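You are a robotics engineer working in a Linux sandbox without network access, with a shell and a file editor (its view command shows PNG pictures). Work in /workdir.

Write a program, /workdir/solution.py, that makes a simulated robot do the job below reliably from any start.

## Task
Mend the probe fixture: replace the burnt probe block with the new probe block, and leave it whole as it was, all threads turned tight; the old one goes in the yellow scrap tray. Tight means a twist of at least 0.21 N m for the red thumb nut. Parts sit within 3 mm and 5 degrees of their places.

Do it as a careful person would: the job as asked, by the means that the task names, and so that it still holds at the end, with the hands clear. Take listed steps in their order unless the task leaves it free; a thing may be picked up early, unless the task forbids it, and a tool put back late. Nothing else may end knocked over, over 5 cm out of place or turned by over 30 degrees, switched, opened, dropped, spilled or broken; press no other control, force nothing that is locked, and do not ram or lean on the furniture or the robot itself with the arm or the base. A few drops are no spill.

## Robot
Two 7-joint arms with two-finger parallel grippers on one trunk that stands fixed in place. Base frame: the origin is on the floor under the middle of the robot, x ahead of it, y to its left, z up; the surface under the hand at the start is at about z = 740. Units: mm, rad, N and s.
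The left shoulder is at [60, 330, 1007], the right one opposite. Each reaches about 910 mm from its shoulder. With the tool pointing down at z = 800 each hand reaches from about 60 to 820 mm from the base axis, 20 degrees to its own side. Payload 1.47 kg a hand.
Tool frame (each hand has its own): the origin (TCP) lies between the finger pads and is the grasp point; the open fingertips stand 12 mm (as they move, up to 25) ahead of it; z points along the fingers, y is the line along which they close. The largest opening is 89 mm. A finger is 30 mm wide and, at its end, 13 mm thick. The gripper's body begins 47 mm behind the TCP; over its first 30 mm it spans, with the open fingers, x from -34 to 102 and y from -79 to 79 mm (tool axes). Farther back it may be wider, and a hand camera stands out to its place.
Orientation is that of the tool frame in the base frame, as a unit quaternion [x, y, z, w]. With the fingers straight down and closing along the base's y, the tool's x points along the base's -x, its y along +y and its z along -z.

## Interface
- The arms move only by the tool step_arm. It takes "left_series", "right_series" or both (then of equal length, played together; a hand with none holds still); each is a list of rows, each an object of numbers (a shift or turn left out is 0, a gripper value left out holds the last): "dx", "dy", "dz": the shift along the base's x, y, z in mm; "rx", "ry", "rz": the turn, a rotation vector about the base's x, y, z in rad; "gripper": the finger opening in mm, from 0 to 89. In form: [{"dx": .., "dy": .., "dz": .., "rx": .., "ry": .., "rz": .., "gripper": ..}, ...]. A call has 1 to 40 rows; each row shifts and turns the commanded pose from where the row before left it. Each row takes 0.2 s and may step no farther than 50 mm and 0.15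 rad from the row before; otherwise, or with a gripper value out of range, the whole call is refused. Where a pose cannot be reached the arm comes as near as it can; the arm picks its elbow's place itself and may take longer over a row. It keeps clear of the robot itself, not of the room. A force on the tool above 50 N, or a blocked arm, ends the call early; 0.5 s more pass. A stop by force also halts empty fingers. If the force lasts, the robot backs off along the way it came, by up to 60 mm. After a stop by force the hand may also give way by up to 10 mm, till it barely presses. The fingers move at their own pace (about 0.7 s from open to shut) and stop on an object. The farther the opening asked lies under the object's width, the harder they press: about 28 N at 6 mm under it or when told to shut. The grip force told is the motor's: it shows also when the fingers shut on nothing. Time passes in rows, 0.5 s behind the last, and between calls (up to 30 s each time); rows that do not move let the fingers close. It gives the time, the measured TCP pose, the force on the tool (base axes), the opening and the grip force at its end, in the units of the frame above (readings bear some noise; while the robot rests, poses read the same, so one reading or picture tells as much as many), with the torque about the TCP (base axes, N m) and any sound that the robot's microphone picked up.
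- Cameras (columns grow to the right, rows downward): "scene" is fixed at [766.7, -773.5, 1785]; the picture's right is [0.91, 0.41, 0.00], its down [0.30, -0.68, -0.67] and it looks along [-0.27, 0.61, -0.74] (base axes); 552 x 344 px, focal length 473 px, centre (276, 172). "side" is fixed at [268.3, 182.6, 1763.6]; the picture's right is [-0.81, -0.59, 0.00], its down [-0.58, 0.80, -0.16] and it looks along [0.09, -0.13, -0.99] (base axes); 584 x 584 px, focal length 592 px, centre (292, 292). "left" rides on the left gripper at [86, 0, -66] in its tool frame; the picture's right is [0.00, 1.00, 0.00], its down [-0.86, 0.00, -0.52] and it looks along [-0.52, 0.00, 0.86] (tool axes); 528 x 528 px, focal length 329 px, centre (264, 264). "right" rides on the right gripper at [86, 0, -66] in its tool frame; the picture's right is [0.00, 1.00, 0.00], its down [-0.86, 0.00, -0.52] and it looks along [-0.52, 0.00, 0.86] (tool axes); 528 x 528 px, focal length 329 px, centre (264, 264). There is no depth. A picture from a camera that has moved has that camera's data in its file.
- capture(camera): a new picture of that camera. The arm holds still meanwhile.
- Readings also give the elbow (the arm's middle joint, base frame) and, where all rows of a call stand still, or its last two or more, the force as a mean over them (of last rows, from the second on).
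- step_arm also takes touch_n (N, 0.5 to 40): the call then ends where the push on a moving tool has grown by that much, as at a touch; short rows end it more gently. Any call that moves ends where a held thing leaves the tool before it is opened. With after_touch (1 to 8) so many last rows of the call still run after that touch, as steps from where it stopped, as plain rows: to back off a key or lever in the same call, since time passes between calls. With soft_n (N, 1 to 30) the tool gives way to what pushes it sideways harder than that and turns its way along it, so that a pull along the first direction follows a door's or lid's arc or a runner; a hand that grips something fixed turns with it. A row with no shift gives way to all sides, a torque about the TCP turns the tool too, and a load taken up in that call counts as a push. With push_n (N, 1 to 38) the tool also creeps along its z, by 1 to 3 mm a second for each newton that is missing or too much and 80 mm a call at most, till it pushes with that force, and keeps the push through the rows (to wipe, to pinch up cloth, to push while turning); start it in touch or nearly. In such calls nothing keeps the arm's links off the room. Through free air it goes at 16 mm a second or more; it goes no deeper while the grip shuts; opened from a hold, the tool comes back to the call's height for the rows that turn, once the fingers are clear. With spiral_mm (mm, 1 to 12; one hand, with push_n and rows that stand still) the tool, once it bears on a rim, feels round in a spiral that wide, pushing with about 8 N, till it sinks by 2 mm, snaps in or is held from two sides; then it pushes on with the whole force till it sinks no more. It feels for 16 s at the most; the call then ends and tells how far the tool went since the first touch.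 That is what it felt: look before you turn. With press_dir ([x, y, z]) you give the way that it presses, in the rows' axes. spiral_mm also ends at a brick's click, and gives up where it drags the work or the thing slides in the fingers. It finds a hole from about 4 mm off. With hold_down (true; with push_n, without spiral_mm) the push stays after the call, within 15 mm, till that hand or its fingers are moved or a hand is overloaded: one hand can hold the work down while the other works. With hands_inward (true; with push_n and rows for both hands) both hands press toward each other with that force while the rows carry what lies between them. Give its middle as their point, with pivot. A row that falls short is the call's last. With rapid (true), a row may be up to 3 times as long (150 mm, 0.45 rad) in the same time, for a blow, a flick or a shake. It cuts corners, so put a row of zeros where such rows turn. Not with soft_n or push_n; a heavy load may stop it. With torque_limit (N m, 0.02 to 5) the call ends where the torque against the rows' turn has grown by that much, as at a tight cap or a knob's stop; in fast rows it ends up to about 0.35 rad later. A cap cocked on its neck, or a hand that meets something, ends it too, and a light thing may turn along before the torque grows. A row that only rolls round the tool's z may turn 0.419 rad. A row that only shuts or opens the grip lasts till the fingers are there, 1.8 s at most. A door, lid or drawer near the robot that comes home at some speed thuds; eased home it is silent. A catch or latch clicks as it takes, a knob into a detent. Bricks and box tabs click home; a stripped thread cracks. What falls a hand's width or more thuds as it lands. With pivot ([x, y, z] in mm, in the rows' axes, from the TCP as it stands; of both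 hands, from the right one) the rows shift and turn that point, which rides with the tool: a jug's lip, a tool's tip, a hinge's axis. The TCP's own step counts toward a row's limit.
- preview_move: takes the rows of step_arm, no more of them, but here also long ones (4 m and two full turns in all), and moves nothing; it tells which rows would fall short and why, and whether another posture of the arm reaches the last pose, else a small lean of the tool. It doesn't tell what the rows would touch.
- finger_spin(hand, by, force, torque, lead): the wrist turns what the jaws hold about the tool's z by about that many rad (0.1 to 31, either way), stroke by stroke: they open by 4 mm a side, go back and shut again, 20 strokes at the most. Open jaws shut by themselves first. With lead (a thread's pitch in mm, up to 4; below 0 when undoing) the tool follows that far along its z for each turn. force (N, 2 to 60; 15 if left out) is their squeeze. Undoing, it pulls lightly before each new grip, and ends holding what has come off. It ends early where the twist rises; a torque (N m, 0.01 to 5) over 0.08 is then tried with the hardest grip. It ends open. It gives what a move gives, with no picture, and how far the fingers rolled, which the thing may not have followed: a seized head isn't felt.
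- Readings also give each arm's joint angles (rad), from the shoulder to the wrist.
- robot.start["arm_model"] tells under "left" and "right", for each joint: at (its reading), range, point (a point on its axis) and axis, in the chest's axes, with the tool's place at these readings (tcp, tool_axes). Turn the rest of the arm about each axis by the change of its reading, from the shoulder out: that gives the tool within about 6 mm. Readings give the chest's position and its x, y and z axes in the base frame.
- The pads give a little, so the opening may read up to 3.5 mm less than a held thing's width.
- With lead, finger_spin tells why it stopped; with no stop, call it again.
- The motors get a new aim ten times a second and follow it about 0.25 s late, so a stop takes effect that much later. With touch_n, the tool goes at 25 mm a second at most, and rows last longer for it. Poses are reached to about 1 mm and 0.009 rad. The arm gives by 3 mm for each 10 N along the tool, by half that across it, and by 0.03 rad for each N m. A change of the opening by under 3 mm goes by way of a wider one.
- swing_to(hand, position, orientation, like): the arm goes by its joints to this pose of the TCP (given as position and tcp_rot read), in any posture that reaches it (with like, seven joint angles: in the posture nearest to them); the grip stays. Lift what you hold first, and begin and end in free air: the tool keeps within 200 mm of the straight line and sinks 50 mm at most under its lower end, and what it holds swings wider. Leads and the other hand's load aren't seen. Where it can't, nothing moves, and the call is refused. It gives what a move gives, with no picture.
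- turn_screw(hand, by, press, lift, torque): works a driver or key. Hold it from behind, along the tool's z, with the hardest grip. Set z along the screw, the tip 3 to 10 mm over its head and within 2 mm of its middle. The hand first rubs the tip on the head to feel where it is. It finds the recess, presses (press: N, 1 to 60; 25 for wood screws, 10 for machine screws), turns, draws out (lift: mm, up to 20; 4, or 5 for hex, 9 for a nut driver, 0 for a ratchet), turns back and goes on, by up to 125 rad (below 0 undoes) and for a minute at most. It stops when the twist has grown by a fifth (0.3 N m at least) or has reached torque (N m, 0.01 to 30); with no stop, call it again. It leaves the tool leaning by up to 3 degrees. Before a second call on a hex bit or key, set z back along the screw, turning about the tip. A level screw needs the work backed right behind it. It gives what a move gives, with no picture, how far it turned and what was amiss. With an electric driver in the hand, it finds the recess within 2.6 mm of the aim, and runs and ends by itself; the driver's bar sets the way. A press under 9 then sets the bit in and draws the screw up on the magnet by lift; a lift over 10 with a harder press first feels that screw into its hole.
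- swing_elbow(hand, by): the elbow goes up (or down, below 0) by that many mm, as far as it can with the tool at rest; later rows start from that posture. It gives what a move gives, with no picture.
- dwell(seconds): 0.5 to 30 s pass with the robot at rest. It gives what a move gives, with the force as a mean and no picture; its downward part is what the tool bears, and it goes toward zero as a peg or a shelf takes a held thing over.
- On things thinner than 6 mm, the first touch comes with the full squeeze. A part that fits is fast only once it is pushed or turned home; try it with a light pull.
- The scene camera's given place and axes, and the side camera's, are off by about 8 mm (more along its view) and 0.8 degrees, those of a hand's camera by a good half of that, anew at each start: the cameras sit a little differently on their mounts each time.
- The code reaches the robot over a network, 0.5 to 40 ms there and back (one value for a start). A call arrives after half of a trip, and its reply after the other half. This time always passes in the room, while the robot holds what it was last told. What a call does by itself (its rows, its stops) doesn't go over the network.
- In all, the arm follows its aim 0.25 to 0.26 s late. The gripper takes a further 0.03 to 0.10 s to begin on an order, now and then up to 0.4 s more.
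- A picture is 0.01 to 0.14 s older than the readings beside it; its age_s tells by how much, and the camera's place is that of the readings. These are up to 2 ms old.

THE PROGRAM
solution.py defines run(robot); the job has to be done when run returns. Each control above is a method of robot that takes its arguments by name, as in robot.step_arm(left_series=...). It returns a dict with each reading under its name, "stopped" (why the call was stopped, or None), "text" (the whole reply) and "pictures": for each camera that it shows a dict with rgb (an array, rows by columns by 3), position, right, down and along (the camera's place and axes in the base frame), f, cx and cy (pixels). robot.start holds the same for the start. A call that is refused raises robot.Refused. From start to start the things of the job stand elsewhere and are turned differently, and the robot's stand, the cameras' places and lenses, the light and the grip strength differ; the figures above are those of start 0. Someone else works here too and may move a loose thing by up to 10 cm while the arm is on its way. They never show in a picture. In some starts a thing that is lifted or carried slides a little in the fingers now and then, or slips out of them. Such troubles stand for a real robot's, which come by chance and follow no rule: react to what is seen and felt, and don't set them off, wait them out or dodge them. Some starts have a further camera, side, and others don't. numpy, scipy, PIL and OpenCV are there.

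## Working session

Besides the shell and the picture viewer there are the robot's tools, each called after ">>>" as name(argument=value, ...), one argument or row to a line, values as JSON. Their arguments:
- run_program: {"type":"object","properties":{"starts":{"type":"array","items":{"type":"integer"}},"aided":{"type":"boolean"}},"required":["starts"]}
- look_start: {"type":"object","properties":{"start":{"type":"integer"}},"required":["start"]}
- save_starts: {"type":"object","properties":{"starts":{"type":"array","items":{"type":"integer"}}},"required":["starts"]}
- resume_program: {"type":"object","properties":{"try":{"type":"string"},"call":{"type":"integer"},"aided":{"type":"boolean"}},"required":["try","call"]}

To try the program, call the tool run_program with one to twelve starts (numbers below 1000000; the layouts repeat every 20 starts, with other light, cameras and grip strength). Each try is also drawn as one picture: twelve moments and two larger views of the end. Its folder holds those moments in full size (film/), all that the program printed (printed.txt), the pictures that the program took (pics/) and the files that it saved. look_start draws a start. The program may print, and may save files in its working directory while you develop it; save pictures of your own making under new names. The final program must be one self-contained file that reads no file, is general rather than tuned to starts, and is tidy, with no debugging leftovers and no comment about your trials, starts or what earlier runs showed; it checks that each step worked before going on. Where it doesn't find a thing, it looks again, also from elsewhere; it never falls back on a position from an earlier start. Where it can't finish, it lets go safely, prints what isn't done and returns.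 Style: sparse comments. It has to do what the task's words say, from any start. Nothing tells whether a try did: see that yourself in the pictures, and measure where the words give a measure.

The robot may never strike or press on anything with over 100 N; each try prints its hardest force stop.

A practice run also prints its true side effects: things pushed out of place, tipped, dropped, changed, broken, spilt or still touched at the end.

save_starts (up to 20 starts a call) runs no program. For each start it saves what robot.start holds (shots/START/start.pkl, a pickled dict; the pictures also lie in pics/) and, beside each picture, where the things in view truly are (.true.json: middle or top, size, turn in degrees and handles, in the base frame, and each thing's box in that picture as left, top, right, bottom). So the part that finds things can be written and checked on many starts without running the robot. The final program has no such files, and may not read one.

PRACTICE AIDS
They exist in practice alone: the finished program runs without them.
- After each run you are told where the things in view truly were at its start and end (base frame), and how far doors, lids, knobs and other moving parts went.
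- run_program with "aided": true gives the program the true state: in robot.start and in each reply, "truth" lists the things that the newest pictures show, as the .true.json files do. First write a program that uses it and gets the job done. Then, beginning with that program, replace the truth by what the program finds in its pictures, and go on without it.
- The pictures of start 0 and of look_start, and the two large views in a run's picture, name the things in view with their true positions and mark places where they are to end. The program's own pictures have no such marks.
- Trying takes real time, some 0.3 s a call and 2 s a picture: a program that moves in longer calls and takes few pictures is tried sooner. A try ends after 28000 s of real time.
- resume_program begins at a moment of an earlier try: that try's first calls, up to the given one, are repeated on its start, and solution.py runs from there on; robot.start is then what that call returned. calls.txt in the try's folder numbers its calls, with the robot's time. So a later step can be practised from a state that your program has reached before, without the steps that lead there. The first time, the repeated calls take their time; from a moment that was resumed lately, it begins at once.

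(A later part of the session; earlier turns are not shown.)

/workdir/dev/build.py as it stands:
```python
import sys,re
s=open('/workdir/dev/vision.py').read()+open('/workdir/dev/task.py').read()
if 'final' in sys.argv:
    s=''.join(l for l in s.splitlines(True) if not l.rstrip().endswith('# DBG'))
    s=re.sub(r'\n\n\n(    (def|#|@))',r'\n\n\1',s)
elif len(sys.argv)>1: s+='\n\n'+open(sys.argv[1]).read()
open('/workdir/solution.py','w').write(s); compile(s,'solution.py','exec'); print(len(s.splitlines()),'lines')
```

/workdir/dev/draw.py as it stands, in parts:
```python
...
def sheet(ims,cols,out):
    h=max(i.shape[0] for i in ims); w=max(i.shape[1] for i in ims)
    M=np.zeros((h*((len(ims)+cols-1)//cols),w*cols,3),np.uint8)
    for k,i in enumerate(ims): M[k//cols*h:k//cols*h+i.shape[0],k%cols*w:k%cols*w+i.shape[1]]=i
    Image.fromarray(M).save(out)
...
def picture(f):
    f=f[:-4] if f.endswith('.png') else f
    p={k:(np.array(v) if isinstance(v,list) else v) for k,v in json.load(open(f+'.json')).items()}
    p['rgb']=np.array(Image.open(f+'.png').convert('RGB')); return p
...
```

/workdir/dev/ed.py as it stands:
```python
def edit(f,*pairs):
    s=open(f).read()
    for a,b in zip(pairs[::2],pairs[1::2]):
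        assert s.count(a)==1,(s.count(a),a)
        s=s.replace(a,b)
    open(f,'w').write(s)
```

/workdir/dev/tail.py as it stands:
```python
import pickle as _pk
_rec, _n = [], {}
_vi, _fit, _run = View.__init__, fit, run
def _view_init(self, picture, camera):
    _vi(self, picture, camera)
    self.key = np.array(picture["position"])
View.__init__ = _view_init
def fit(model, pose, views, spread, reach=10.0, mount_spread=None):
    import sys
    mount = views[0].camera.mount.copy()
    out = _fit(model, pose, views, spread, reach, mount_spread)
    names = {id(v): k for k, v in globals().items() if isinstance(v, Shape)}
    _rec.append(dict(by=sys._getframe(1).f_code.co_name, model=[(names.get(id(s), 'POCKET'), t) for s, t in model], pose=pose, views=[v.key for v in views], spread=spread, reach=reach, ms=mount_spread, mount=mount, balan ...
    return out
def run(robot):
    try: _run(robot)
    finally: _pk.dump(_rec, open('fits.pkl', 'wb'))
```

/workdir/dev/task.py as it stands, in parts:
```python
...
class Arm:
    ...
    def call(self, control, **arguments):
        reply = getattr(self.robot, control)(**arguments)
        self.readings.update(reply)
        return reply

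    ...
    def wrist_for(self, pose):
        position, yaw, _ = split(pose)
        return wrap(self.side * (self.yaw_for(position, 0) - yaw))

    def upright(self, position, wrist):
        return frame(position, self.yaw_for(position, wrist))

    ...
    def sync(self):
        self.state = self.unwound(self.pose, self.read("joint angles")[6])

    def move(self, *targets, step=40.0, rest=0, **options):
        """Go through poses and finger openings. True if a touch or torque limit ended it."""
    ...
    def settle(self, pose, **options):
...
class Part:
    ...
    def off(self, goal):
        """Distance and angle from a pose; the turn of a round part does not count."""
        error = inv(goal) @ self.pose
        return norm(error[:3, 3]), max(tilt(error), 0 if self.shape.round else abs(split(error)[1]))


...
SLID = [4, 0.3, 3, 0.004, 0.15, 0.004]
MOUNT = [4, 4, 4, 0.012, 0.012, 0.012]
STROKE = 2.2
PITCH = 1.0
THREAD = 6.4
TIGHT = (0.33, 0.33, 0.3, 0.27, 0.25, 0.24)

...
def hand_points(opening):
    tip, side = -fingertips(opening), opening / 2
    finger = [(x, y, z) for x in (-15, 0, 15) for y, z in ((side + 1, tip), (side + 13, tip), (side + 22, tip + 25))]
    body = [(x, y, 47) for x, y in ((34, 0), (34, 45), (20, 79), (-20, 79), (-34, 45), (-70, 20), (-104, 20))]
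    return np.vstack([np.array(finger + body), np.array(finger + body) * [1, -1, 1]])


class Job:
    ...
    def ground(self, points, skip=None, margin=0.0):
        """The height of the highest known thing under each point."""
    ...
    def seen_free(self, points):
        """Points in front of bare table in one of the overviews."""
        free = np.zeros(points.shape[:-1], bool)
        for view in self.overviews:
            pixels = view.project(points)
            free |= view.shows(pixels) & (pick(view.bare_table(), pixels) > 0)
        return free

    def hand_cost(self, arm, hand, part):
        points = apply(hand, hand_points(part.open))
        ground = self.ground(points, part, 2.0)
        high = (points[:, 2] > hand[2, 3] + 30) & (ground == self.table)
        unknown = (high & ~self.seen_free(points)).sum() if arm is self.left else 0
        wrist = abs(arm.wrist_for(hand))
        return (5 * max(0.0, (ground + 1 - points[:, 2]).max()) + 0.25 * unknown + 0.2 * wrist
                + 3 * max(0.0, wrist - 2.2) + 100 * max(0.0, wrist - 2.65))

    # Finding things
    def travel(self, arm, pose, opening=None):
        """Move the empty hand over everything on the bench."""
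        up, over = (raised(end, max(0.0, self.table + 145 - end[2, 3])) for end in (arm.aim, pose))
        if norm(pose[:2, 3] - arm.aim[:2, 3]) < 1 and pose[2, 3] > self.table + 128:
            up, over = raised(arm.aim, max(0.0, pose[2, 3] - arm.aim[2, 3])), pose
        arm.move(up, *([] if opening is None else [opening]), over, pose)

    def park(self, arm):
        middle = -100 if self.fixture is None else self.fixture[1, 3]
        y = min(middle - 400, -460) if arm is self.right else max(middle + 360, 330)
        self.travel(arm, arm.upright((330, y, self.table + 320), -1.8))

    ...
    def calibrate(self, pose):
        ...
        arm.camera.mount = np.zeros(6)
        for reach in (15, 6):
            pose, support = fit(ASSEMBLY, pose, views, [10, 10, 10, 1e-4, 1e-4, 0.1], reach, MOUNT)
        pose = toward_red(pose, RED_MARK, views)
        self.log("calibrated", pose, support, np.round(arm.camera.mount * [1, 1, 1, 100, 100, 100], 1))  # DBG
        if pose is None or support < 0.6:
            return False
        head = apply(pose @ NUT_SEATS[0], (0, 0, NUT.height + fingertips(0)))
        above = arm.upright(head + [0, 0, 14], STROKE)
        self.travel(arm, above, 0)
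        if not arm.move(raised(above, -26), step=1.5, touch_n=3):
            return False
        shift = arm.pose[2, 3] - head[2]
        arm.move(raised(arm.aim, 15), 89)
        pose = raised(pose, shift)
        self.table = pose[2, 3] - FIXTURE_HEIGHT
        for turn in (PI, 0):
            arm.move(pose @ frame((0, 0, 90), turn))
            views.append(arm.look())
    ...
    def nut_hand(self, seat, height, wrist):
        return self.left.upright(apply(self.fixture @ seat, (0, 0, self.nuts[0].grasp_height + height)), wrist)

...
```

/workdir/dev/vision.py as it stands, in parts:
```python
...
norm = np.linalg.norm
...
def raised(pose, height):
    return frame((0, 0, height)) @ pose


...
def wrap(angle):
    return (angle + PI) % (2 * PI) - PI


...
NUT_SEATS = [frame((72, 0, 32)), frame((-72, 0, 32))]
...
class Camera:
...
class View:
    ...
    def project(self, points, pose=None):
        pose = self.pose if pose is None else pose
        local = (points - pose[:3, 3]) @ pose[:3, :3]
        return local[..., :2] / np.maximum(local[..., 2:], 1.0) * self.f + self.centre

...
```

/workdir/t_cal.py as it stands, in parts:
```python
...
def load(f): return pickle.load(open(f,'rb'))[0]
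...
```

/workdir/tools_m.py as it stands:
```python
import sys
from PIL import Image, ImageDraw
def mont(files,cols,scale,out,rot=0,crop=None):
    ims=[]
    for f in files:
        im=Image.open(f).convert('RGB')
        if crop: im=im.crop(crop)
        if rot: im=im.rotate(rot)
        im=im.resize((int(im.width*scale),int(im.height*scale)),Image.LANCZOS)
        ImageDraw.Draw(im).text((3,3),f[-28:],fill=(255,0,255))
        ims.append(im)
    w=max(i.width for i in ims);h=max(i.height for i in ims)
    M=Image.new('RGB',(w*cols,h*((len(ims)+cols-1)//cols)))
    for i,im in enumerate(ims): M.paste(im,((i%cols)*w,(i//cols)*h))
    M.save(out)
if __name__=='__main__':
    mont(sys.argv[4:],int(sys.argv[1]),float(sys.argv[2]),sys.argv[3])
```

```bash
cd /workdir && for r in 003 011 012 013; do echo == $r; cut -c1-230 runs/${r}_start0/printed.txt | tail -42; done
```

```text
== 003
   err [0.7 0.  0.1] [0.     0.     0.0028] [0.77, -0.079, -0.145, 2.777, -0.026, 0.443, -0.923] [86.1, -313.6, 1304.5]
touch 14 t 60.4 right [321.0, -140.1, 765.2] [0.706, 0.708, 0.0, 0.0] F [-0.1, 0.1, 0.8] M [0.01, -0.02, 0.01] open 13.9 0.1 stop stopped in row 18 (right hand): the force on the tool changed by as much as was asked; the commanded
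   dwell t 61.5 right [321.0, -140.2, 765.2] [0.706, 0.708, 0.0, 0.0] F [0.1, -0.3, 0.9] M [0.0, 0.02, 0.0] open 13.9 0.1 stop None
   err [ 0.   0.6 -0.7] [ 0.0028 -0.0028  0.0057] [0.766, -0.077, -0.14, 2.78, -0.028, 0.435, -0.922] [86.1, -317.8, 1305.6]
touch 0 t 69.2 right [319.8, -140.4, 764.4] [0.706, 0.708, 0.002, 0.0] F [-0.1, 0.1, 0.1] M [0.0, -0.01, -0.01] open 0.0 23.0 stop stopped in row 17 (right hand): the force on the tool changed by as much as was asked; the commande
   dwell t 70.3 right [319.7, -140.4, 764.4] [0.706, 0.708, 0.002, 0.0] F [0.3, 0.5, 1.0] M [-0.01, 0.05, 0.04] open 0.0 22.7 stop None
time_s: 71.0
left_position: [380.0, 330.6, 1080.4]
left_tcp_rot: [-0.294, 0.956, 0.001, 0.001]
left_ft_force: [0.2, 0.4, 0.9]
left_moment: [0.02, -0.04, -0.01]
left_opening: 89.1
left_gripper_force: 0.1
left_joint angles: [0.429, -0.572, -0.311, 2.21, -0.171, 1.484, -2.363]
left_elbow: [-40.7, 392.1, 1281.6]
right_position: [320.9, -139.9, 780.6]
right_tcp_rot: [0.707, 0.707, -0.001, 0.0]
right_ft_force: [-0.2, -0.2, 0.2]
right_moment: [0.01, -0.01, 0.01]
right_opening: 0.0
right_gripper_force: 23.1
right_joint angles: [0.761, -0.079, -0.136, 2.773, -0.024, 0.449, -0.923]
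right_elbow: [85.9, -315.8, 1302.4]
right joints allow a turn about the tool's z of: [4.014, -2.094]
chest position: [-0.0, -0.3, 1007.0]
chest axes: [[1.0, 0.0, 0.0001], [0.0, 1.0, 0.0001], [-0.0001, -0.0001, 1.0]]
   err [ 0.8 -1.   1.4] [-0.      0.0057 -0.0014] [0.778, 0.206, -0.051, 1.888, 0.016, 1.051, -0.846] [140.3, -254.0, 1284.1]
   err [ 0.  -0.1 -0.4] [-0.0042 -0.0071 -0.0028] [0.784, 0.204, -0.049, 1.899, 0.002, 1.035, -0.834] [139.6, -252.4, 1283.4]
   err [-2.   0.3 -1.4] [0.002 0.006 0.006] [0.623, 0.204, 0.122, 1.902, -0.021, 1.037, -2.395] [146.1, -259.2, 1281.3]
   err [0.3 0.4 0.1] [-0.004  0.    -0.006] [0.627, 0.211, 0.119, 1.888, -0.031, 1.047, -2.379] [148.5, -259.9, 1284.7]
   err [0.6 0.2 0. ] [-0.      0.0028  0.0042] [0.787, 0.209, -0.056, 1.888, 0.016, 1.047, -0.85] [141.9, -254.9, 1283.6]
   err [-0.3  0.  -0.1] [ 0.0028 -0.0057 -0.0028] [0.789, 0.201, -0.056, 1.904, 0.012, 1.031, -0.84] [138.6, -252.6, 1282.2]
   err [ 0.2 -0.5  0. ] [ 0.002  0.004 -0.002] [0.873, 0.182, -0.152, 1.84, 0.035, 1.124, 0.71] [131.0, -255.4, 1286.8]
   err [0.1 0.6 0.2] [0.002 0.006 0.002] [0.874, 0.183, -0.15, 1.838, 0.035, 1.126, 0.709] [131.0, -255.4, 1286.8]
   err [ 0.  -0.6 -0.3] [-0.0071  0.0042 -0.    ] [1.047, 0.222, -0.337, 1.888, 0.08, 1.054, 2.248] [132.8, -238.9, 1281.8]
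   err [-0.6  0.6  0. ] [-0.0042 -0.0042  0.0028] [1.051, 0.216, -0.337, 1.897, 0.075, 1.042, 2.251] [128.8, -241.4, 1281.6]
   err [ 0.8 -0.1  0.3] [ 0.0071 -0.0014  0.0028] [1.012, 0.168, -0.354, 2.049, 0.079, 0.932, 2.183] [125.8, -257.2, 1288.0]
   err [-0.4 -0.3  0.5] [-0.0042  0.0014 -0.0057] [1.014, 0.169, -0.354, 2.044, 0.072, 0.942, 2.199] [126.6, -257.8, 1286.2]
   err [-1.   0.6 -0.6] [-0.002 -0.     0.004] [0.89, 0.208, -0.162, 1.897, 0.037, 1.04, 0.705] [137.3, -247.4, 1283.2]
   err [ 0.8 -0.4  1.2] [-0.002 -0.002  0.004] [0.888, 0.208, -0.164, 1.892, 0.037, 1.045, 0.703] [137.3, -247.4, 1283.2]
   err [-0.2  0.4 -0.5] [-0.0057 -0.0028 -0.0028] [0.791, 0.328, 0.002, 1.817, -0.007, 0.998, -0.771] [164.4, -228.1, 1267.0]
   err [-0.6  0.1 -0.2] [-0.      0.0085 -0.0028] [0.784, 0.33, 0.005, 1.813, 0.005, 1.005, -0.782] [162.6, -227.6, 1264.6]
== 011
[]
-0.030 -0.05 [0.0, 0.01, 0.0] 19.8 [] 
-0.061 -0.04 [0.01, 0.03, -0.05] 19.8  
-0.094 -0.01 [-0.01, 0.0, 0.01] 19.8  
-0.121 0.02 [0.01, 0.03, 0.03] 19.8  
-0.152 -0.02 [0.03, 0.02, -0.02] 19.8 [] 
-0.185 -0.03 [0.01, -0.02, 0.0] 19.8  
-0.210 0.0 [-0.02, -0.04, 0.02] 19.8  
-0.244 -0.01 [0.0, 0.01, 0.0] 19.8  
-0.275 -0.02 [0.0, -0.01, 0.0] 19.8 [] 
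-0.301 0.01 [-0.02, 0.02, 0.01] 19.8  
-0.336 -0.02 [-0.03, 0.0, 0.02] 19.8  
-0.360 0.0 [0.0, -0.03, -0.01] 19.8  
-0.393 -0.01 [0.03, -0.03, 0.0] 19.8 [] 
-0.427 0.0 [0.01, 0.01, 0.01] 19.8  
-0.458 -0.01 [0.01, -0.01, 0.01] 19.8  
-0.484 -0.02 [-0.02, 0.0, 0.0] 19.8  
-0.514 -0.05 [0.0, -0.02, -0.04] 19.8 [] 
-0.542 -0.01 [-0.03, 0.0, 0.02] 19.8  
-0.572 -0.01 [0.0, 0.0, -0.01] 19.8  
-0.602 -0.03 [-0.01, 0.03, -0.01] 19.8  
-0.631 -0.04 [0.01, -0.02, -0.04] 19.8 [] 
-0.660 -0.02 [0.01, -0.01, 0.0] 19.8  
-0.693 0.0 [0.01, 0.0, 0.0] 19.8  
-0.723 -0.01 [-0.03, 0.01, 0.0] 19.8  
-0.756 0.0 [0.0, 0.02, -0.04] 19.8 [] 
-0.782 0.01 [0.03, -0.03, -0.01] 19.8  
-0.814 0.0 [0.0, -0.02, -0.02] 19.8  
-0.846 0.03 [0.0, 0.02, 0.0] 19.8  
-0.869 -0.01 [-0.02, 0.05, 0.01] 19.8 [] 
-0.900 -0.02 [0.01, 0.0, -0.02] 19.8  
-0.933 -0.01 [0.02, -0.02, 0.0] 19.8  
-0.962 0.01 [-0.01, 0.01, 0.01] 19.8  
-0.991 -0.04 [-0.02, -0.02, 0.03] 19.8 [] 
-1.025 -0.02 [0.02, 0.01, -0.03] 19.8  
-1.052 0.0 [0.01, -0.01, -0.01] 19.8  
-1.084 0.01 [-0.03, 0.0, 0.01] 19.8  
-1.114 0.0 [-0.02, -0.01, 0.0] 19.8 [] 
-1.144 0.02 [-0.02, -0.03, -0.02] 19.8  
-1.175 -0.02 [-0.02, 0.01, 0.01] 19.8  
-1.201 0.0 [-0.01, 0.02, -0.01] 19.8  
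[]
== 012
[-90.0] 27.8 27.2
0.006:-0.00 0.025:-0.03 0.042:-0.03 0.055:-0.03 0.070:-0.01 0.087:-0.03 0.100:-0.03 0.117:-0.01 0.132:-0.02 0.145:-0.03 0.165:-0.04 0.173:-0.03 [-80.0]
[-52.0]
0.63:-0.01 0.58:-0.00 0.54:0.03 0.48:-0.01 0.43:0.01 [-67.0] 27.8
0.38:0.04 0.33:0.02 0.28:0.03 0.23:0.03 0.18:0.03 [-81.0] 27.8
0.13:0.04 0.08:0.05 0.03:0.05 -0.02:0.04 -0.07:0.05 [-95.0] 27.8
-0.12:0.07 -0.17:0.10 -0.22:0.08 -0.27:0.17 -0.31:0.06 [-107.0] 28.0
-0.37:0.14 -0.42:0.07 -0.47:0.04 -0.52:0.02 -0.57:0.04 [-108.0] 27.7
-0.62:-0.07 -0.67:0.10 -0.72:0.07 -0.76:0.15 -0.82:0.15 [-114.0] 27.2
-0.87:0.16 -0.92:0.16 -0.97:0.17 -1.01:0.17 -1.07:0.17 [-119.0] 28.1
-1.11:0.13 -1.16:0.11 -1.22:0.11 -1.27:0.02 -1.32:-0.02 [-120.0] 27.6
-1.37:0.03 -1.42:0.12 -1.46:0.18 -1.51:0.17 -1.56:0.15 [-122.0] 27.3
[-122.0]
 t 228.0 [447.6, -52.6, 851.1] yaw -4.082 F [1.0, 2.0, -4.3] M [-0.06, 0.22, 0.06] op 27.3 26.5 q3 -0.38 q7 1.49
[-122.0]
0.011:0.07 0.034:0.09 0.053:0.04 0.070:-0.06 0.085:-0.03 0.102:-0.18 0.126:-0.12 0.147:-0.10 0.163:-0.14 0.184:-0.12 0.204:-0.14 0.221:-0.15 0.243:-0.10 0.263:-0.05 0.281:-0.09 0.303:-0.08 [-114.0]
[-56.0]
]
right_mean force: [-0.31, 0.11, 0.11]
right_moment: [0.0, -0.03, 0.01]
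right_opening: 42.3
right_gripper_force: 0.1
right_joint angles: [0.703, 0.176, -0.086, 2.176, 0.023, 0.792, -1.012]
right_elbow: [139.8, -264.5, 1286.1]
chest position: [0.1, -0.2, 1007.0]
chest axes: [[1.0, 0.0, 0.0], [0.0, 1.0, 0.0], [0.0, 0.0, 1.0]]
fingers rolled: 0.733
strokes: 2
stopped: the twist at the wrist rose to the torque asked for
 t 311.0 [447.0, -52.9, 852.9] yaw -1.526 F [0.7, 0.2, 0.0] M [0.0, -0.03, 0.01] op 42.3 0.1 q3 -0.09 q7 -1.01 fingers rolled: 0.733 strokes: 2 stopped: the twist at the wrist rose to the torque asked for
[-104.0]
== 013
[-90.0] 27.7 27.2
undo 0.3 0.100 -0.05 [-84.0] False
undo 0.2 0.095 -0.01 [-79.0] False
undo 0.15 0.106 -0.01 [-73.0] False
undo 0.1 0.099 0.05 [-68.0] False
[-45.0]
do 0.06 -0.514 0.0 [-75.0] True
do 0.1 -0.217 -0.08 [-85.0] True
do 0.15 -0.108 -0.06 [-91.0] True
do 0.2 -0.131 0.0 [-98.0] True
do 0.25 -0.025 -0.22 [-100.0] True
do 0.3 -0.115 -0.18 [-106.0] True
do 0.35 -0.160 -0.09 [-108.0] True
do 0.45 -0.299 -0.14 [-114.0] True
[-56.0]
0.1 98.9 -2.05  | fingers rolled: 0.367 | strokes: 2 | stopped: the twist at the wrist rose to the torque asked for [-87.0]
0.2 112.1 -1.70  | fingers rolled: 0.035 | strokes: 2 | stopped: the twist at the wrist rose to the torque asked for [-99.0]
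0.25 124.9 -1.59  | fingers rolled: 0.035 | strokes: 2 | stopped: the twist at the wrist rose to the torque asked for [-104.0]
0.3 137.3 -1.62  | fingers rolled: 0.017 | strokes: 2 | stopped: the twist at the wrist rose to the torque asked for [-108.0]
0.35 150.1 -1.69  | fingers rolled: 0.035 | strokes: 2 | stopped: the twist at the wrist rose to the torque asked for [-112.0]
0.4 163.3 -1.75  | fingers rolled: 0.035 | strokes: 2 | stopped: the twist at the wrist rose to the torque asked for [-116.0]
0.5 172.7 -3.52  | fingers rolled: 2.007 | strokes: 2 [-118.0]
0.6 184.4 -3.52  | fingers rolled: 2.007 | strokes: 2 [-119.0]
0.8 196.4 -3.51  | fingers rolled: 2.007 | strokes: 2 [-121.0]
1.0 208.0 -3.52  | fingers rolled: 2.007 | strokes: 2 [-122.0]
1.5 219.3 -3.52  | fingers rolled: 2.007 | strokes: 2 [-123.0]
```

```bash
cd /workdir && ls runs/017_start35/film runs/017_start35/pics | head -24; python3 -c "
from tools_m import mont
import glob
mont([sorted(glob.glob('runs/017_start%d/film/*'%s))[-1] for s in (35,39)]+[glob.glob('runs/017_start%d/pics/000_scene.png'%s)[0] for s in (35,39)],2,1.3,'my/s35.png')"; grep elbows runs/017_start35/printed.txt;  grep elbows runs/017_start39/printed.txt
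```

```text
runs/017_start35/film:
00_0s.png
01_28s.png
02_74s.png
03_103s.png
04_137s.png
05_172s.png
06_245s.png
07_314s.png
08_389s.png
09_482s.png
10_667s.png
11_751s.png

runs/017_start35/pics:
000_left.json
000_left.png
000_right.json
000_right.png
000_scene.json
000_scene.png
000_side.json
000_side.png
005_left.json
0 == find the fixture elbows 1276.50 1224.70
35 == find the new block elbows 1252.70 1228.30
48 == take off the first nut elbows 1304.50 1228.30
146 == take off the second nut elbows 1261.20 1230.10
240 == take off the guard plate elbows 1182.90 1230.10
272 == put the burnt block in the scrap tray elbows 1303.20 1230.10
326 == fit the new block elbows 1261.80 1249.50
360 == refit the guard plate elbows 1237.70 1250.20
393 == screw the first nut tight elbows 1240.50 1248.60
534 == screw the second nut tight elbows 1275.90 1248.60
0 == find the fixture elbows 1297.80 1299.10
35 == find the new block elbows 1294.80 1266.20
47 == take off the first nut elbows 1298.70 1266.20
146 == take off the second nut elbows 1295.40 1263.00
239 == take off the guard plate elbows 1261.90 1263.00
268 == put the burnt block in the scrap tray elbows 1287.60 1263.00
324 == fit the new block elbows 1258.90 1253.10
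359 == refit the guard plate elbows 1295.70 1251.10
391 == screw the first nut tight elbows 1295.70 1255.20
```

View /workdir/my/s35.png

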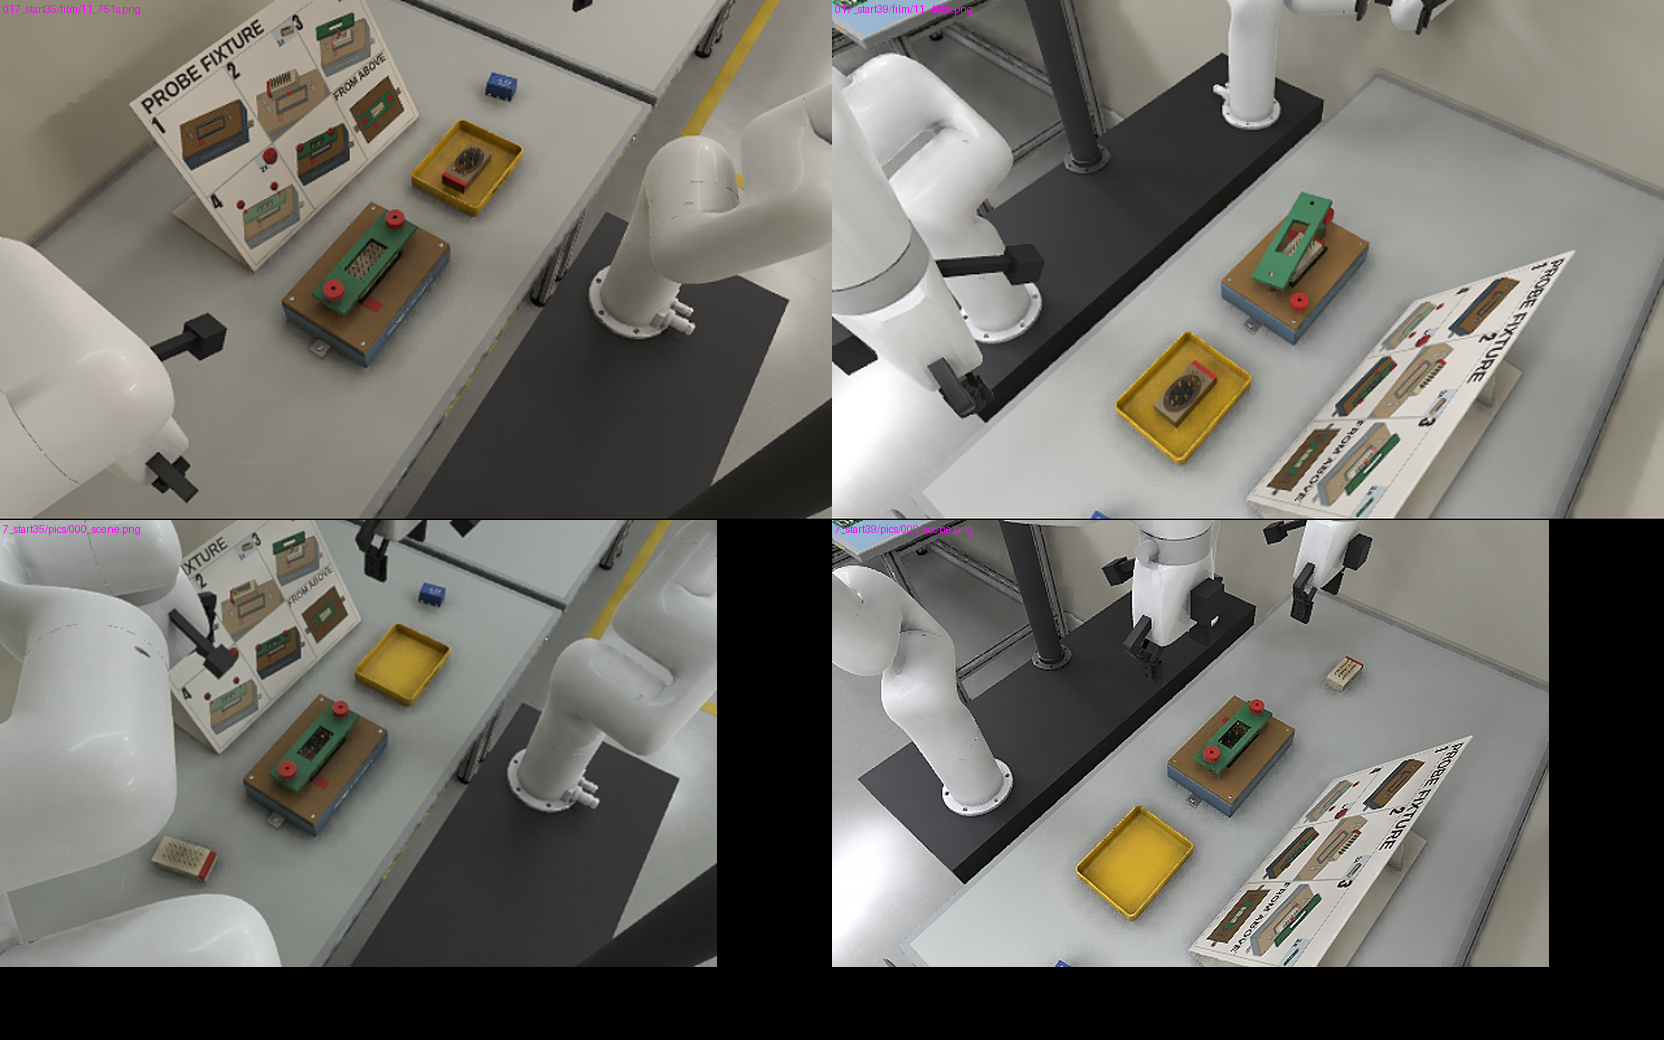

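```bash
cd /workdir/dev && cat > t_wall.py <<'E'
from rec import *
ims=[]
for s in range(20):
    f=glob.glob('/workdir/shots/%d/pics/*scene.png'%s)[0]
    p=picture(f); v=View(p,Camera(p)); im=p['rgb'].copy()
    tr=json.load(open(glob.glob('/workdir/shots/%d/pics/*scene.true.json'%s)[0]))['things']
    fy=[t['centre'] for t in tr if t['name']=='guard plate']
    for y,c in ((400,(0,255,0)),(500,(255,0,0)),(600,(0,0,255)),(-600,(0,0,255)),(-700,(255,0,0))):
        q=v.project(np.array([[200,y,740],[950,y,740.]])).astype(int)
        cv2.line(im,tuple(q[0]),tuple(q[1]),c,1)
    cv2.putText(im,'%d %s'%(s,fy[0][:2] if fy else ''),(3,14),0,.5,(255,0,255),1)
    ims.append(im)
sheet(ims,4,'/workdir/my/walls.png')
E
python3 t_wall.py
```

```text
(no output)
```

View /workdir/my/walls.png

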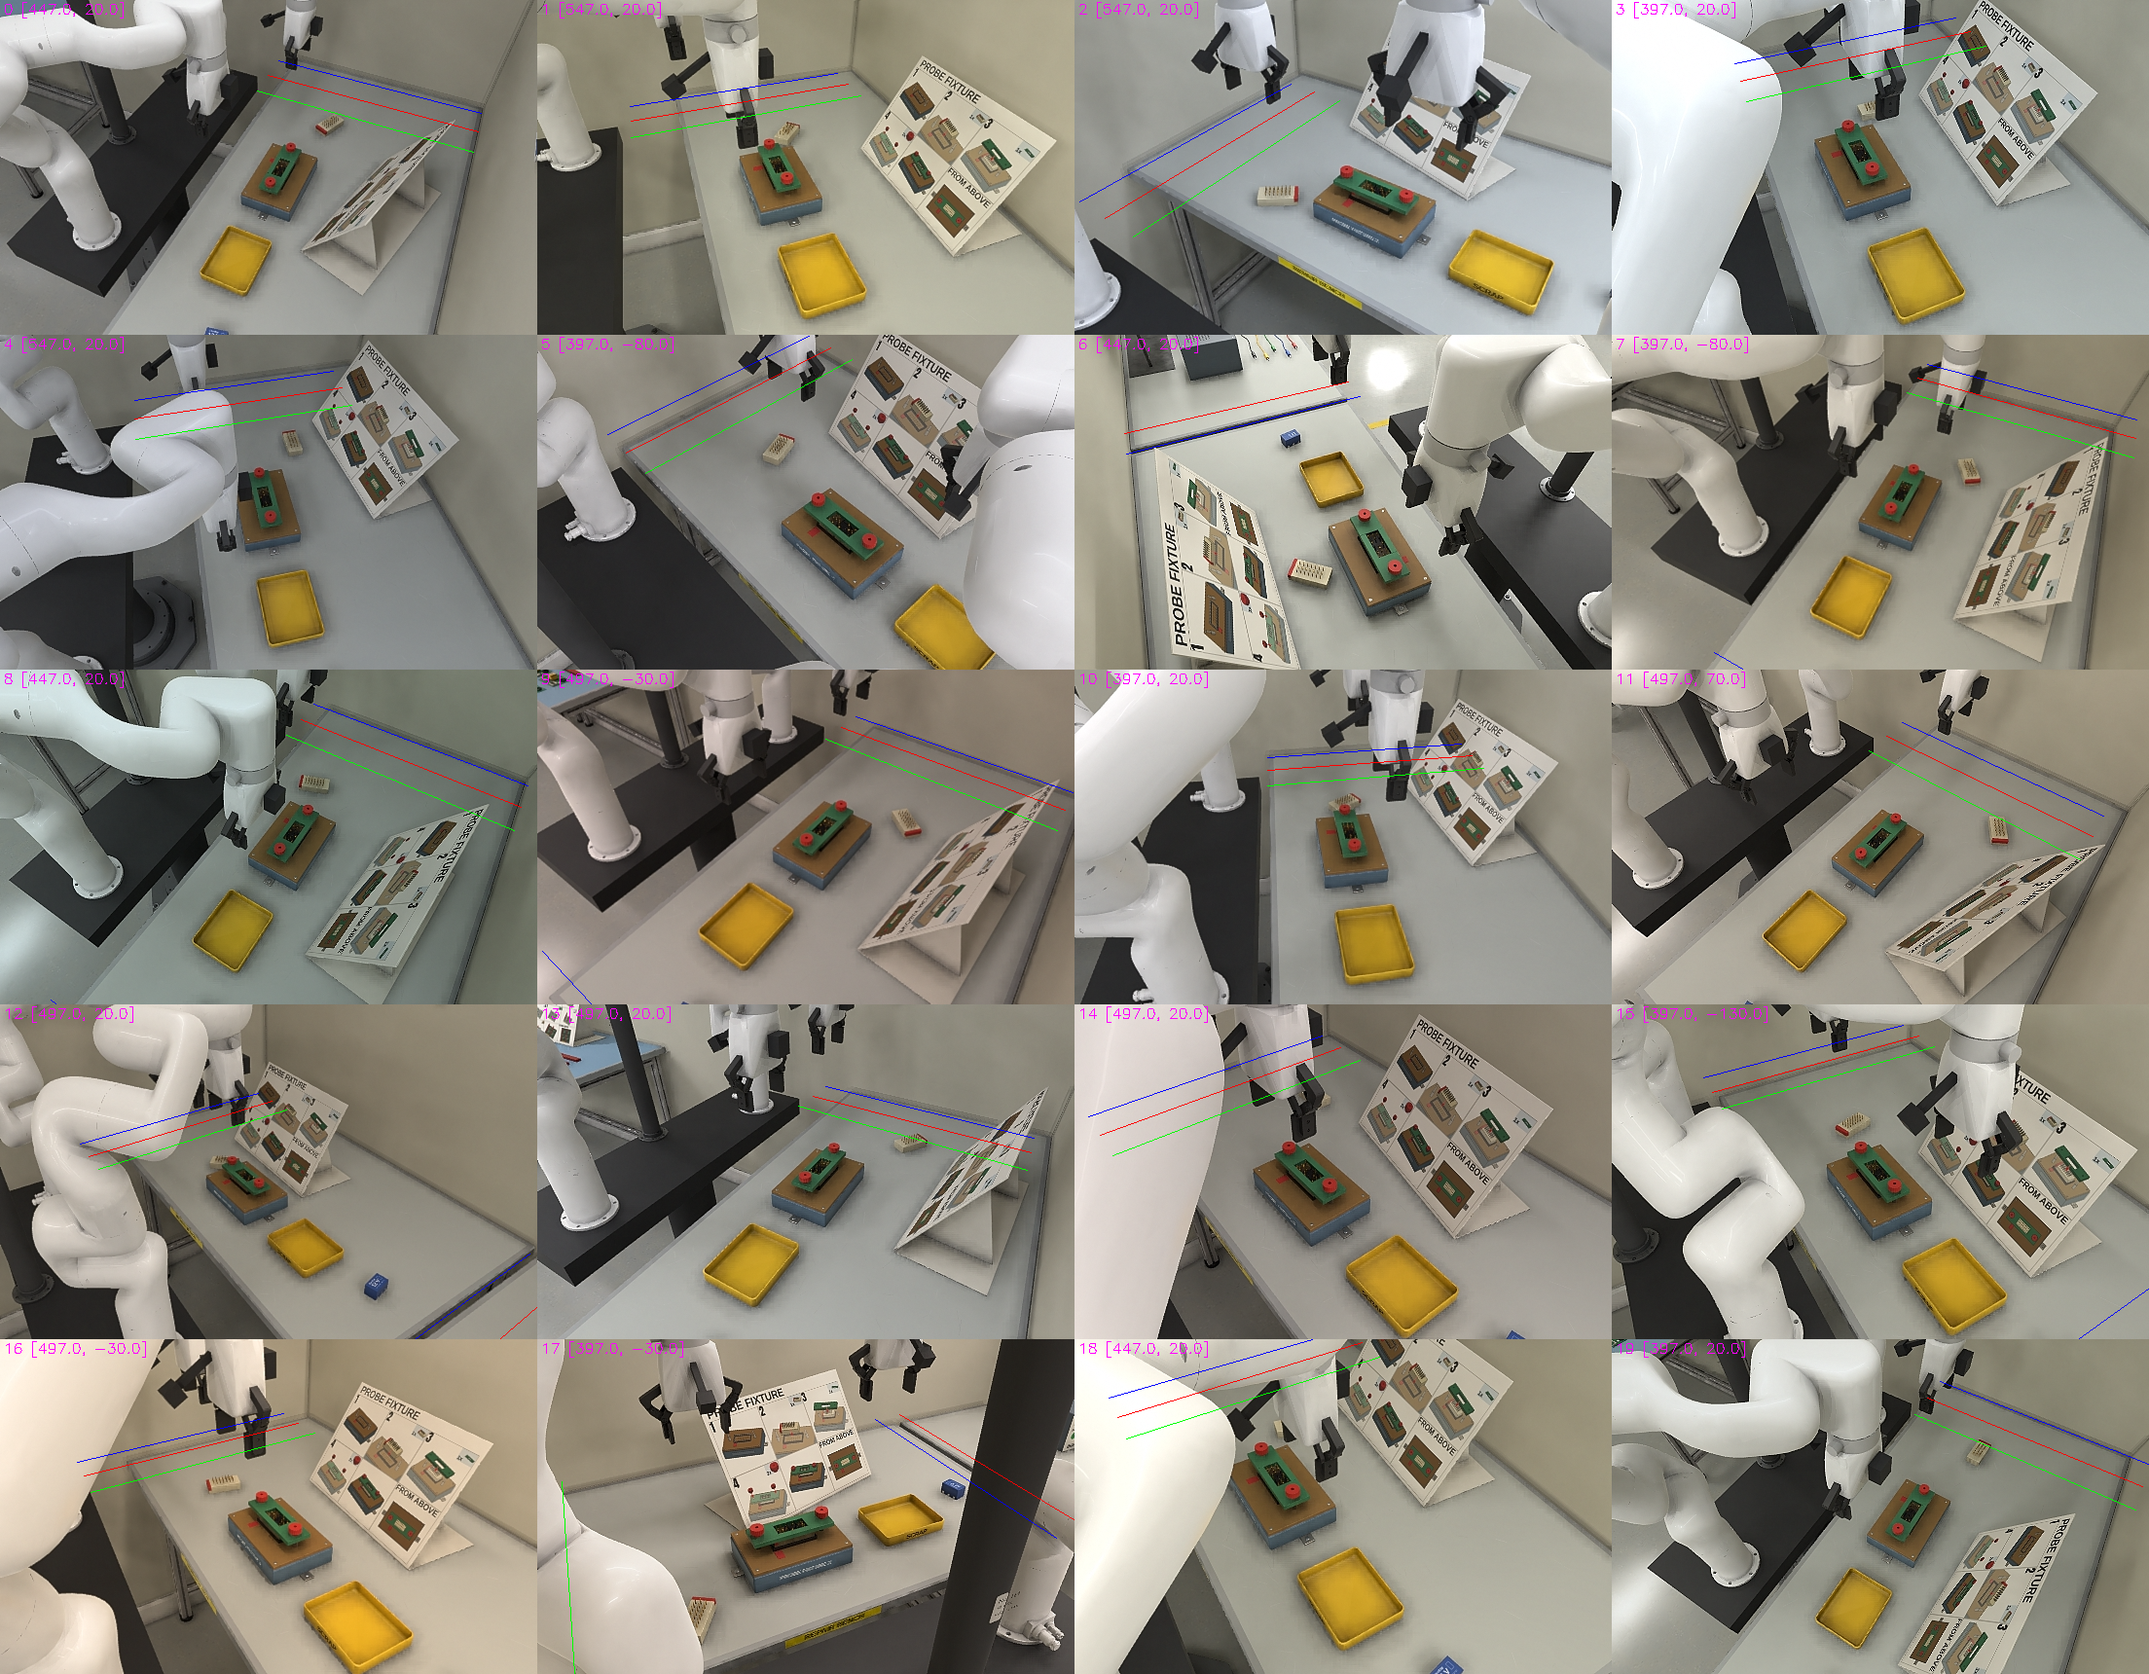

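```bash
cd /workdir && for s in 016_start25 017_start34; do grep -v "candidate\|pull" runs/$s/printed.txt | uniq | grep -B4 "get round the thumb" | cut -c1-140; done; for s in 31 33; do echo; grep -v "pull" runs/017_start$s/printed.txt | uniq | grep -B4 -A12 "TROUBLE" | cut -c1-150; done;  grep -v "pull" runs/017_start34/printed.txt | uniq | grep -B3 -A8 "^133   slid" | cut -c1-150
```

```text
438   track guard plate [395.7 -78.8 812.4 y89.9 t0.2] 0.99
438 == screw the first nut tight elbows 1273.70 1266.80
438   grasp thumb nut [0.0 0.0 30.0 y-60.1 t0.0] 0.38 -1.91
442   track thumb nut [449.9 -7.0 790.0 y89.7 t0.0] 0.97
447 TROUBLE the fingers did not get round the thumb nut
392   track guard plate [497.4 20.2 812.2 y90.1 t0.2] 0.99
392 == screw the first nut tight elbows 1261.10 1209.40
392   grasp thumb nut [0.0 0.0 30.0 y-59.8 t0.0] 0.43 -2.16
396   track thumb nut [550.3 90.9 789.9 y91.1 t0.0] 0.96
402 TROUBLE the fingers did not get round the thumb nut

244   grasp guard plate [0.0 0.0 24.0 y0.0 t0.0] 0.55 -1.04
250   track guard plate [496.5 70.9 812.3 y90.0 t0.2] 0.99
255   track guard plate [496.8 70.9 812.6 y90.0 t0.1] 0.99
257   holds guard plate [-0.5 0.0 -23.4 y0.0 t0.0] 56.30 22.00
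265 TROUBLE the guard plate slipped
277   candidate guard plate [468.9 330.2 740.2 y90.0 t0.0] [473.5 346.5 740.6 y90.1 t0.1] 0.71 True
277   candidate guard plate [482.9 365.2 740.2 y80.0 t0.0] [473.5 364.9 740.8 y90.2 t0.1] 1.00 True
277   candidate guard plate [475.9 393.2 740.2 y90.0 t0.0] [473.4 384.9 740.6 y90.2 t0.0] 0.72 True
277   candidate guard plate [531.9 302.2 740.2 y0.0 t0.0] [533.0 304.8 739.0 y-179.9 t0.0] 0.31 True
277   candidate guard plate [412.9 302.2 740.2 y0.0 t0.0] [414.0 304.5 739.8 y179.8 t5.3] 0.31 True
277 found guard plate [473.5 364.9 740.8 y90.2 t0.1]
277 spot [476.6 390.7 740.2 y90.0 t0.0] 334.91
277   grasp guard plate [0.0 0.0 24.0 y180.0 t0.0] 0.58 1.49
283   track guard plate [473.0 365.0 740.5 y90.2 t0.2] 0.99
288   track guard plate [473.0 364.7 740.1 y90.1 t0.1] 0.97
290   holds guard plate [-1.1 0.0 -24.5 y-180.0 t0.5] 56.00 22.80
294   in hand [-1.0 -0.6 -24.6 y-179.7 t0.6] 0.95 56.00 22.70

365   grasp guard plate [0.0 0.0 24.0 y0.0 t0.0] 0.51 -1.60
372   track guard plate [456.7 341.4 740.2 y89.9 t0.1] 0.99
376   track guard plate [456.6 341.5 740.0 y89.8 t0.1] 1.00
378   holds guard plate [0.3 0.0 -23.6 y0.0 t0.1] 56.20 22.00
380 TROUBLE the guard plate slipped
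392   candidate guard plate [442.7 342.2 740.0 y80.0 t0.0] [453.6 341.3 740.8 y89.8 t0.1] 1.00 True
392   candidate guard plate [449.7 300.2 740.0 y90.0 t0.0] [452.9 285.9 740.0 y89.8 t9.0] 0.55 True
392   candidate guard plate [456.7 391.2 740.0 y90.0 t0.0] [453.9 396.4 740.8 y89.7 t0.0] 0.63 True
392   candidate guard plate [470.7 342.2 740.0 y90.0 t0.0] [466.8 341.4 741.3 y89.9 t0.1] 0.25 True
392   candidate guard plate [512.7 279.2 740.0 y0.0 t0.0] [512.6 280.7 738.1 y-0.1 t1.7] 0.31 True
392 found guard plate [453.6 341.3 740.8 y89.8 t0.1]
392   grasp guard plate [0.0 0.0 24.0 y0.0 t0.0] 0.51 -1.60
401   track guard plate [453.5 341.0 740.2 y89.8 t0.2] 1.00
407   track guard plate [453.6 341.0 739.9 y89.8 t0.1] 1.01
408   holds guard plate [-0.8 0.0 -23.8 y0.0 t0.0] 56.20 22.90
418   in hand [-0.7 0.4 -24.0 y0.1 t0.1] 1.00 56.20 22.70
425   gap 0.37 [0.8 0.5] [0.3, -0.2, -2.1]
48 == take off the first nut elbows 1297.00 1237.80
132   holds thumb nut [0.3 0.0 -30.0 y0.0 t0.0] 26.80 27.50
133   in hand [1.4 -0.1 -28.8 y0.0 t0.1] 0.42 26.80 27.40
133   slid? [3.2 0.0 -29.4 y0.0 t1.9] 0.87
138   in hand [3.1 0.4 -29.5 y0.0 t2.0] 0.94 26.80 27.10
142   gap -0.68 [ 0.4 -0.8] [0.5, -0.5, 0.4]
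146   track thumb nut [550.4 91.2 789.7 y89.8 t0.5] 0.96
146 == take off the second nut elbows 1261.30 1237.80
225   holds thumb nut [0.0 0.0 -30.0 y0.0 t0.0] 27.80 27.80
226   in hand [0.5 -0.1 -29.6 y-0.0 t0.1] 0.97 27.80 28.20
232   in hand [0.5 0.3 -29.8 y0.0 t0.1] 0.96 27.80 27.00
235   gap -0.05 [-0.4  0.8] [-0.8, 0.1, 1.0]
```

```bash
cd /workdir && python3 - <<'E'
import sys; sys.path.insert(0,'dev')
from ed import edit
edit('dev/task.py',
'''    finger = [(x, y, z) for x in (-15, 0, 15) for y, z in ((side + 1, tip), (side + 13, tip), (side + 22, tip + 25))]
''','''    finger = [(x, side + y, tip + z) for x in (-15, -7, 0, 7, 15) for y, z in ((1, 0), (7, 0), (13, 0), (22, 25))]
''',
'''        ground = self.ground(points, part, 2.0)
        high = (points[:, 2] > hand[2, 3] + 30) & (ground == self.table)
        unknown = (high & ~self.seen_free(points)).sum() if arm is self.left else 0
        wrist = abs(arm.wrist_for(hand))
        return (5 * max(0.0, (ground + 1 - points[:, 2]).max()) + 0.25 * unknown + 0.2 * wrist
                + 3 * max(0.0, wrist - 2.2) + 100 * max(0.0, wrist - 2.65))
''','''        clash, near = (max(0.0, (self.ground(points, part, margin) + 1 - points[:, 2]).max()) for margin in (1.5, 6))
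        high = (points[:, 2] > hand[2, 3] + 30) & (self.ground(points, part) == self.table)
        unknown = (high & ~self.seen_free(points)).sum() if arm is self.left else 0
        wrist = abs(arm.wrist_for(hand))
        return (5 * clash + min(near, 4) + 0.15 * unknown
                + 0.2 * wrist + 3 * max(0.0, wrist - 2.2) + 100 * max(0.0, wrist - 2.65))
''',
'''        above = arm.upright(head + [0, 0, 14], STROKE)
        self.travel(arm, above, 0)
        if not arm.move(raised(above, -26), step=1.5, touch_n=3):''','''        above = arm.upright(head + [0, 0, 22], STROKE)
        self.travel(arm, above, 0)
        if not arm.move(raised(above, -44), step=2, touch_n=3):''',
'MOUNT = [4, 4, 4,','MOUNT = [4, 4, 6,',
'else max(middle + 360, 330)','else middle + 350',
'TIGHT = (0.33, 0.33, 0.3, 0.27, 0.25, 0.24)','TIGHT = (0.38, 0.33, 0.3, 0.28, 0.26, 0.25, 0.24)',
)
E
cat >> dev/tail.py <<'E'
_calls = []
_call = Arm.call
def _rec_call(self, control, **a):
    reply = _call(self, control, **a)
    _calls.append((self.name, control, {k: (len(v) if k.endswith('series') else v) for k, v in a.items()}, {k: v for k, v in reply.items() if k not in ('pictures', 'text')}, reply['text'][-150:]))
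    return reply
Arm.call = _rec_call
_run2 = run
def run(robot):
    try: _run2(robot)
    finally: _pk.dump(_calls, open('calls.pkl', 'wb'))
E
cat dev/tail.py > dev/tail_torque.py; cat >> dev/tail_torque.py <<'E'
_w = Job.withdraw
def _withdraw(self):
    arm = self.left
    def yaw(seat):
        at = (self.fixture @ seat)[:3, 3]
        t = [t for t in arm.call("capture", camera="left")["truth"] if "nut" in t["name"] and norm(np.array(t["centre"][:2]) - at[:2]) < 20]
        return t[0]["yaw"] if t else None
    if not arm.load and all(n.pose is not None and n.off(self.fixture @ s)[0] < 2 for n, s in zip(self.nuts, NUT_SEATS)):
        for nut, seat in zip(self.nuts, NUT_SEATS):
            self.travel(arm, self.nut_hand(seat, 22, 0.0), nut.open)
            arm.settle(self.nut_hand(seat, 19, 0.0))
            arm.move(self.nut_hand(seat, 0, 0.0), step=4)
            ys = [yaw(seat)]
            for k in range(3):
                arm.move(nut.open, self.nut_hand(seat, 0, 0.0), 0, rest=1)
                arm.move(self.nut_hand(seat, 0, 1.0))
                if abs(wrap(np.radians(yaw(seat) - ys[0]))) > 0.85: break
            ys.append(yaw(seat))
            for tq in (0.1, 0.2, 0.25):
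                arm.move(nut.open, self.nut_hand(seat, 0, 1.0))
                r = arm.call("finger_spin", hand=arm.name, by=2.0, force=25, lead=PITCH, torque=tq); arm.sync()
                ys.append(yaw(seat))
            print("TIGHTNESS", [round(float(np.degrees(wrap(np.radians(y - ys[0]))))) for y in ys], ys[0])
            arm.move(nut.open); arm.move(raised(arm.aim, 30), step=8)
    _w(self)
Job.withdraw = _withdraw
E
python3 dev/build.py dev/tail_torque.py; python3 - <<'E'
import pickle
s=pickle.load(open('/workdir/shots/0/start.pkl','rb')); print(list(s.keys()))
E
```

```text
1007 lines
['stopped', 'text', 'time_s', 'left_position', 'left_tcp_rot', 'left_ft_force', 'left_moment', 'left_opening', 'left_gripper_force', 'left_joint angles', 'left_elbow', 'right_position', 'right_tcp_rot', 'right_ft_force', 'right_moment', 'right_opening', 'right_gripper_force', 'right_joint angles', 'right_elbow', 'chest position', 'chest axes', 'pictures', 'arm_model']
```

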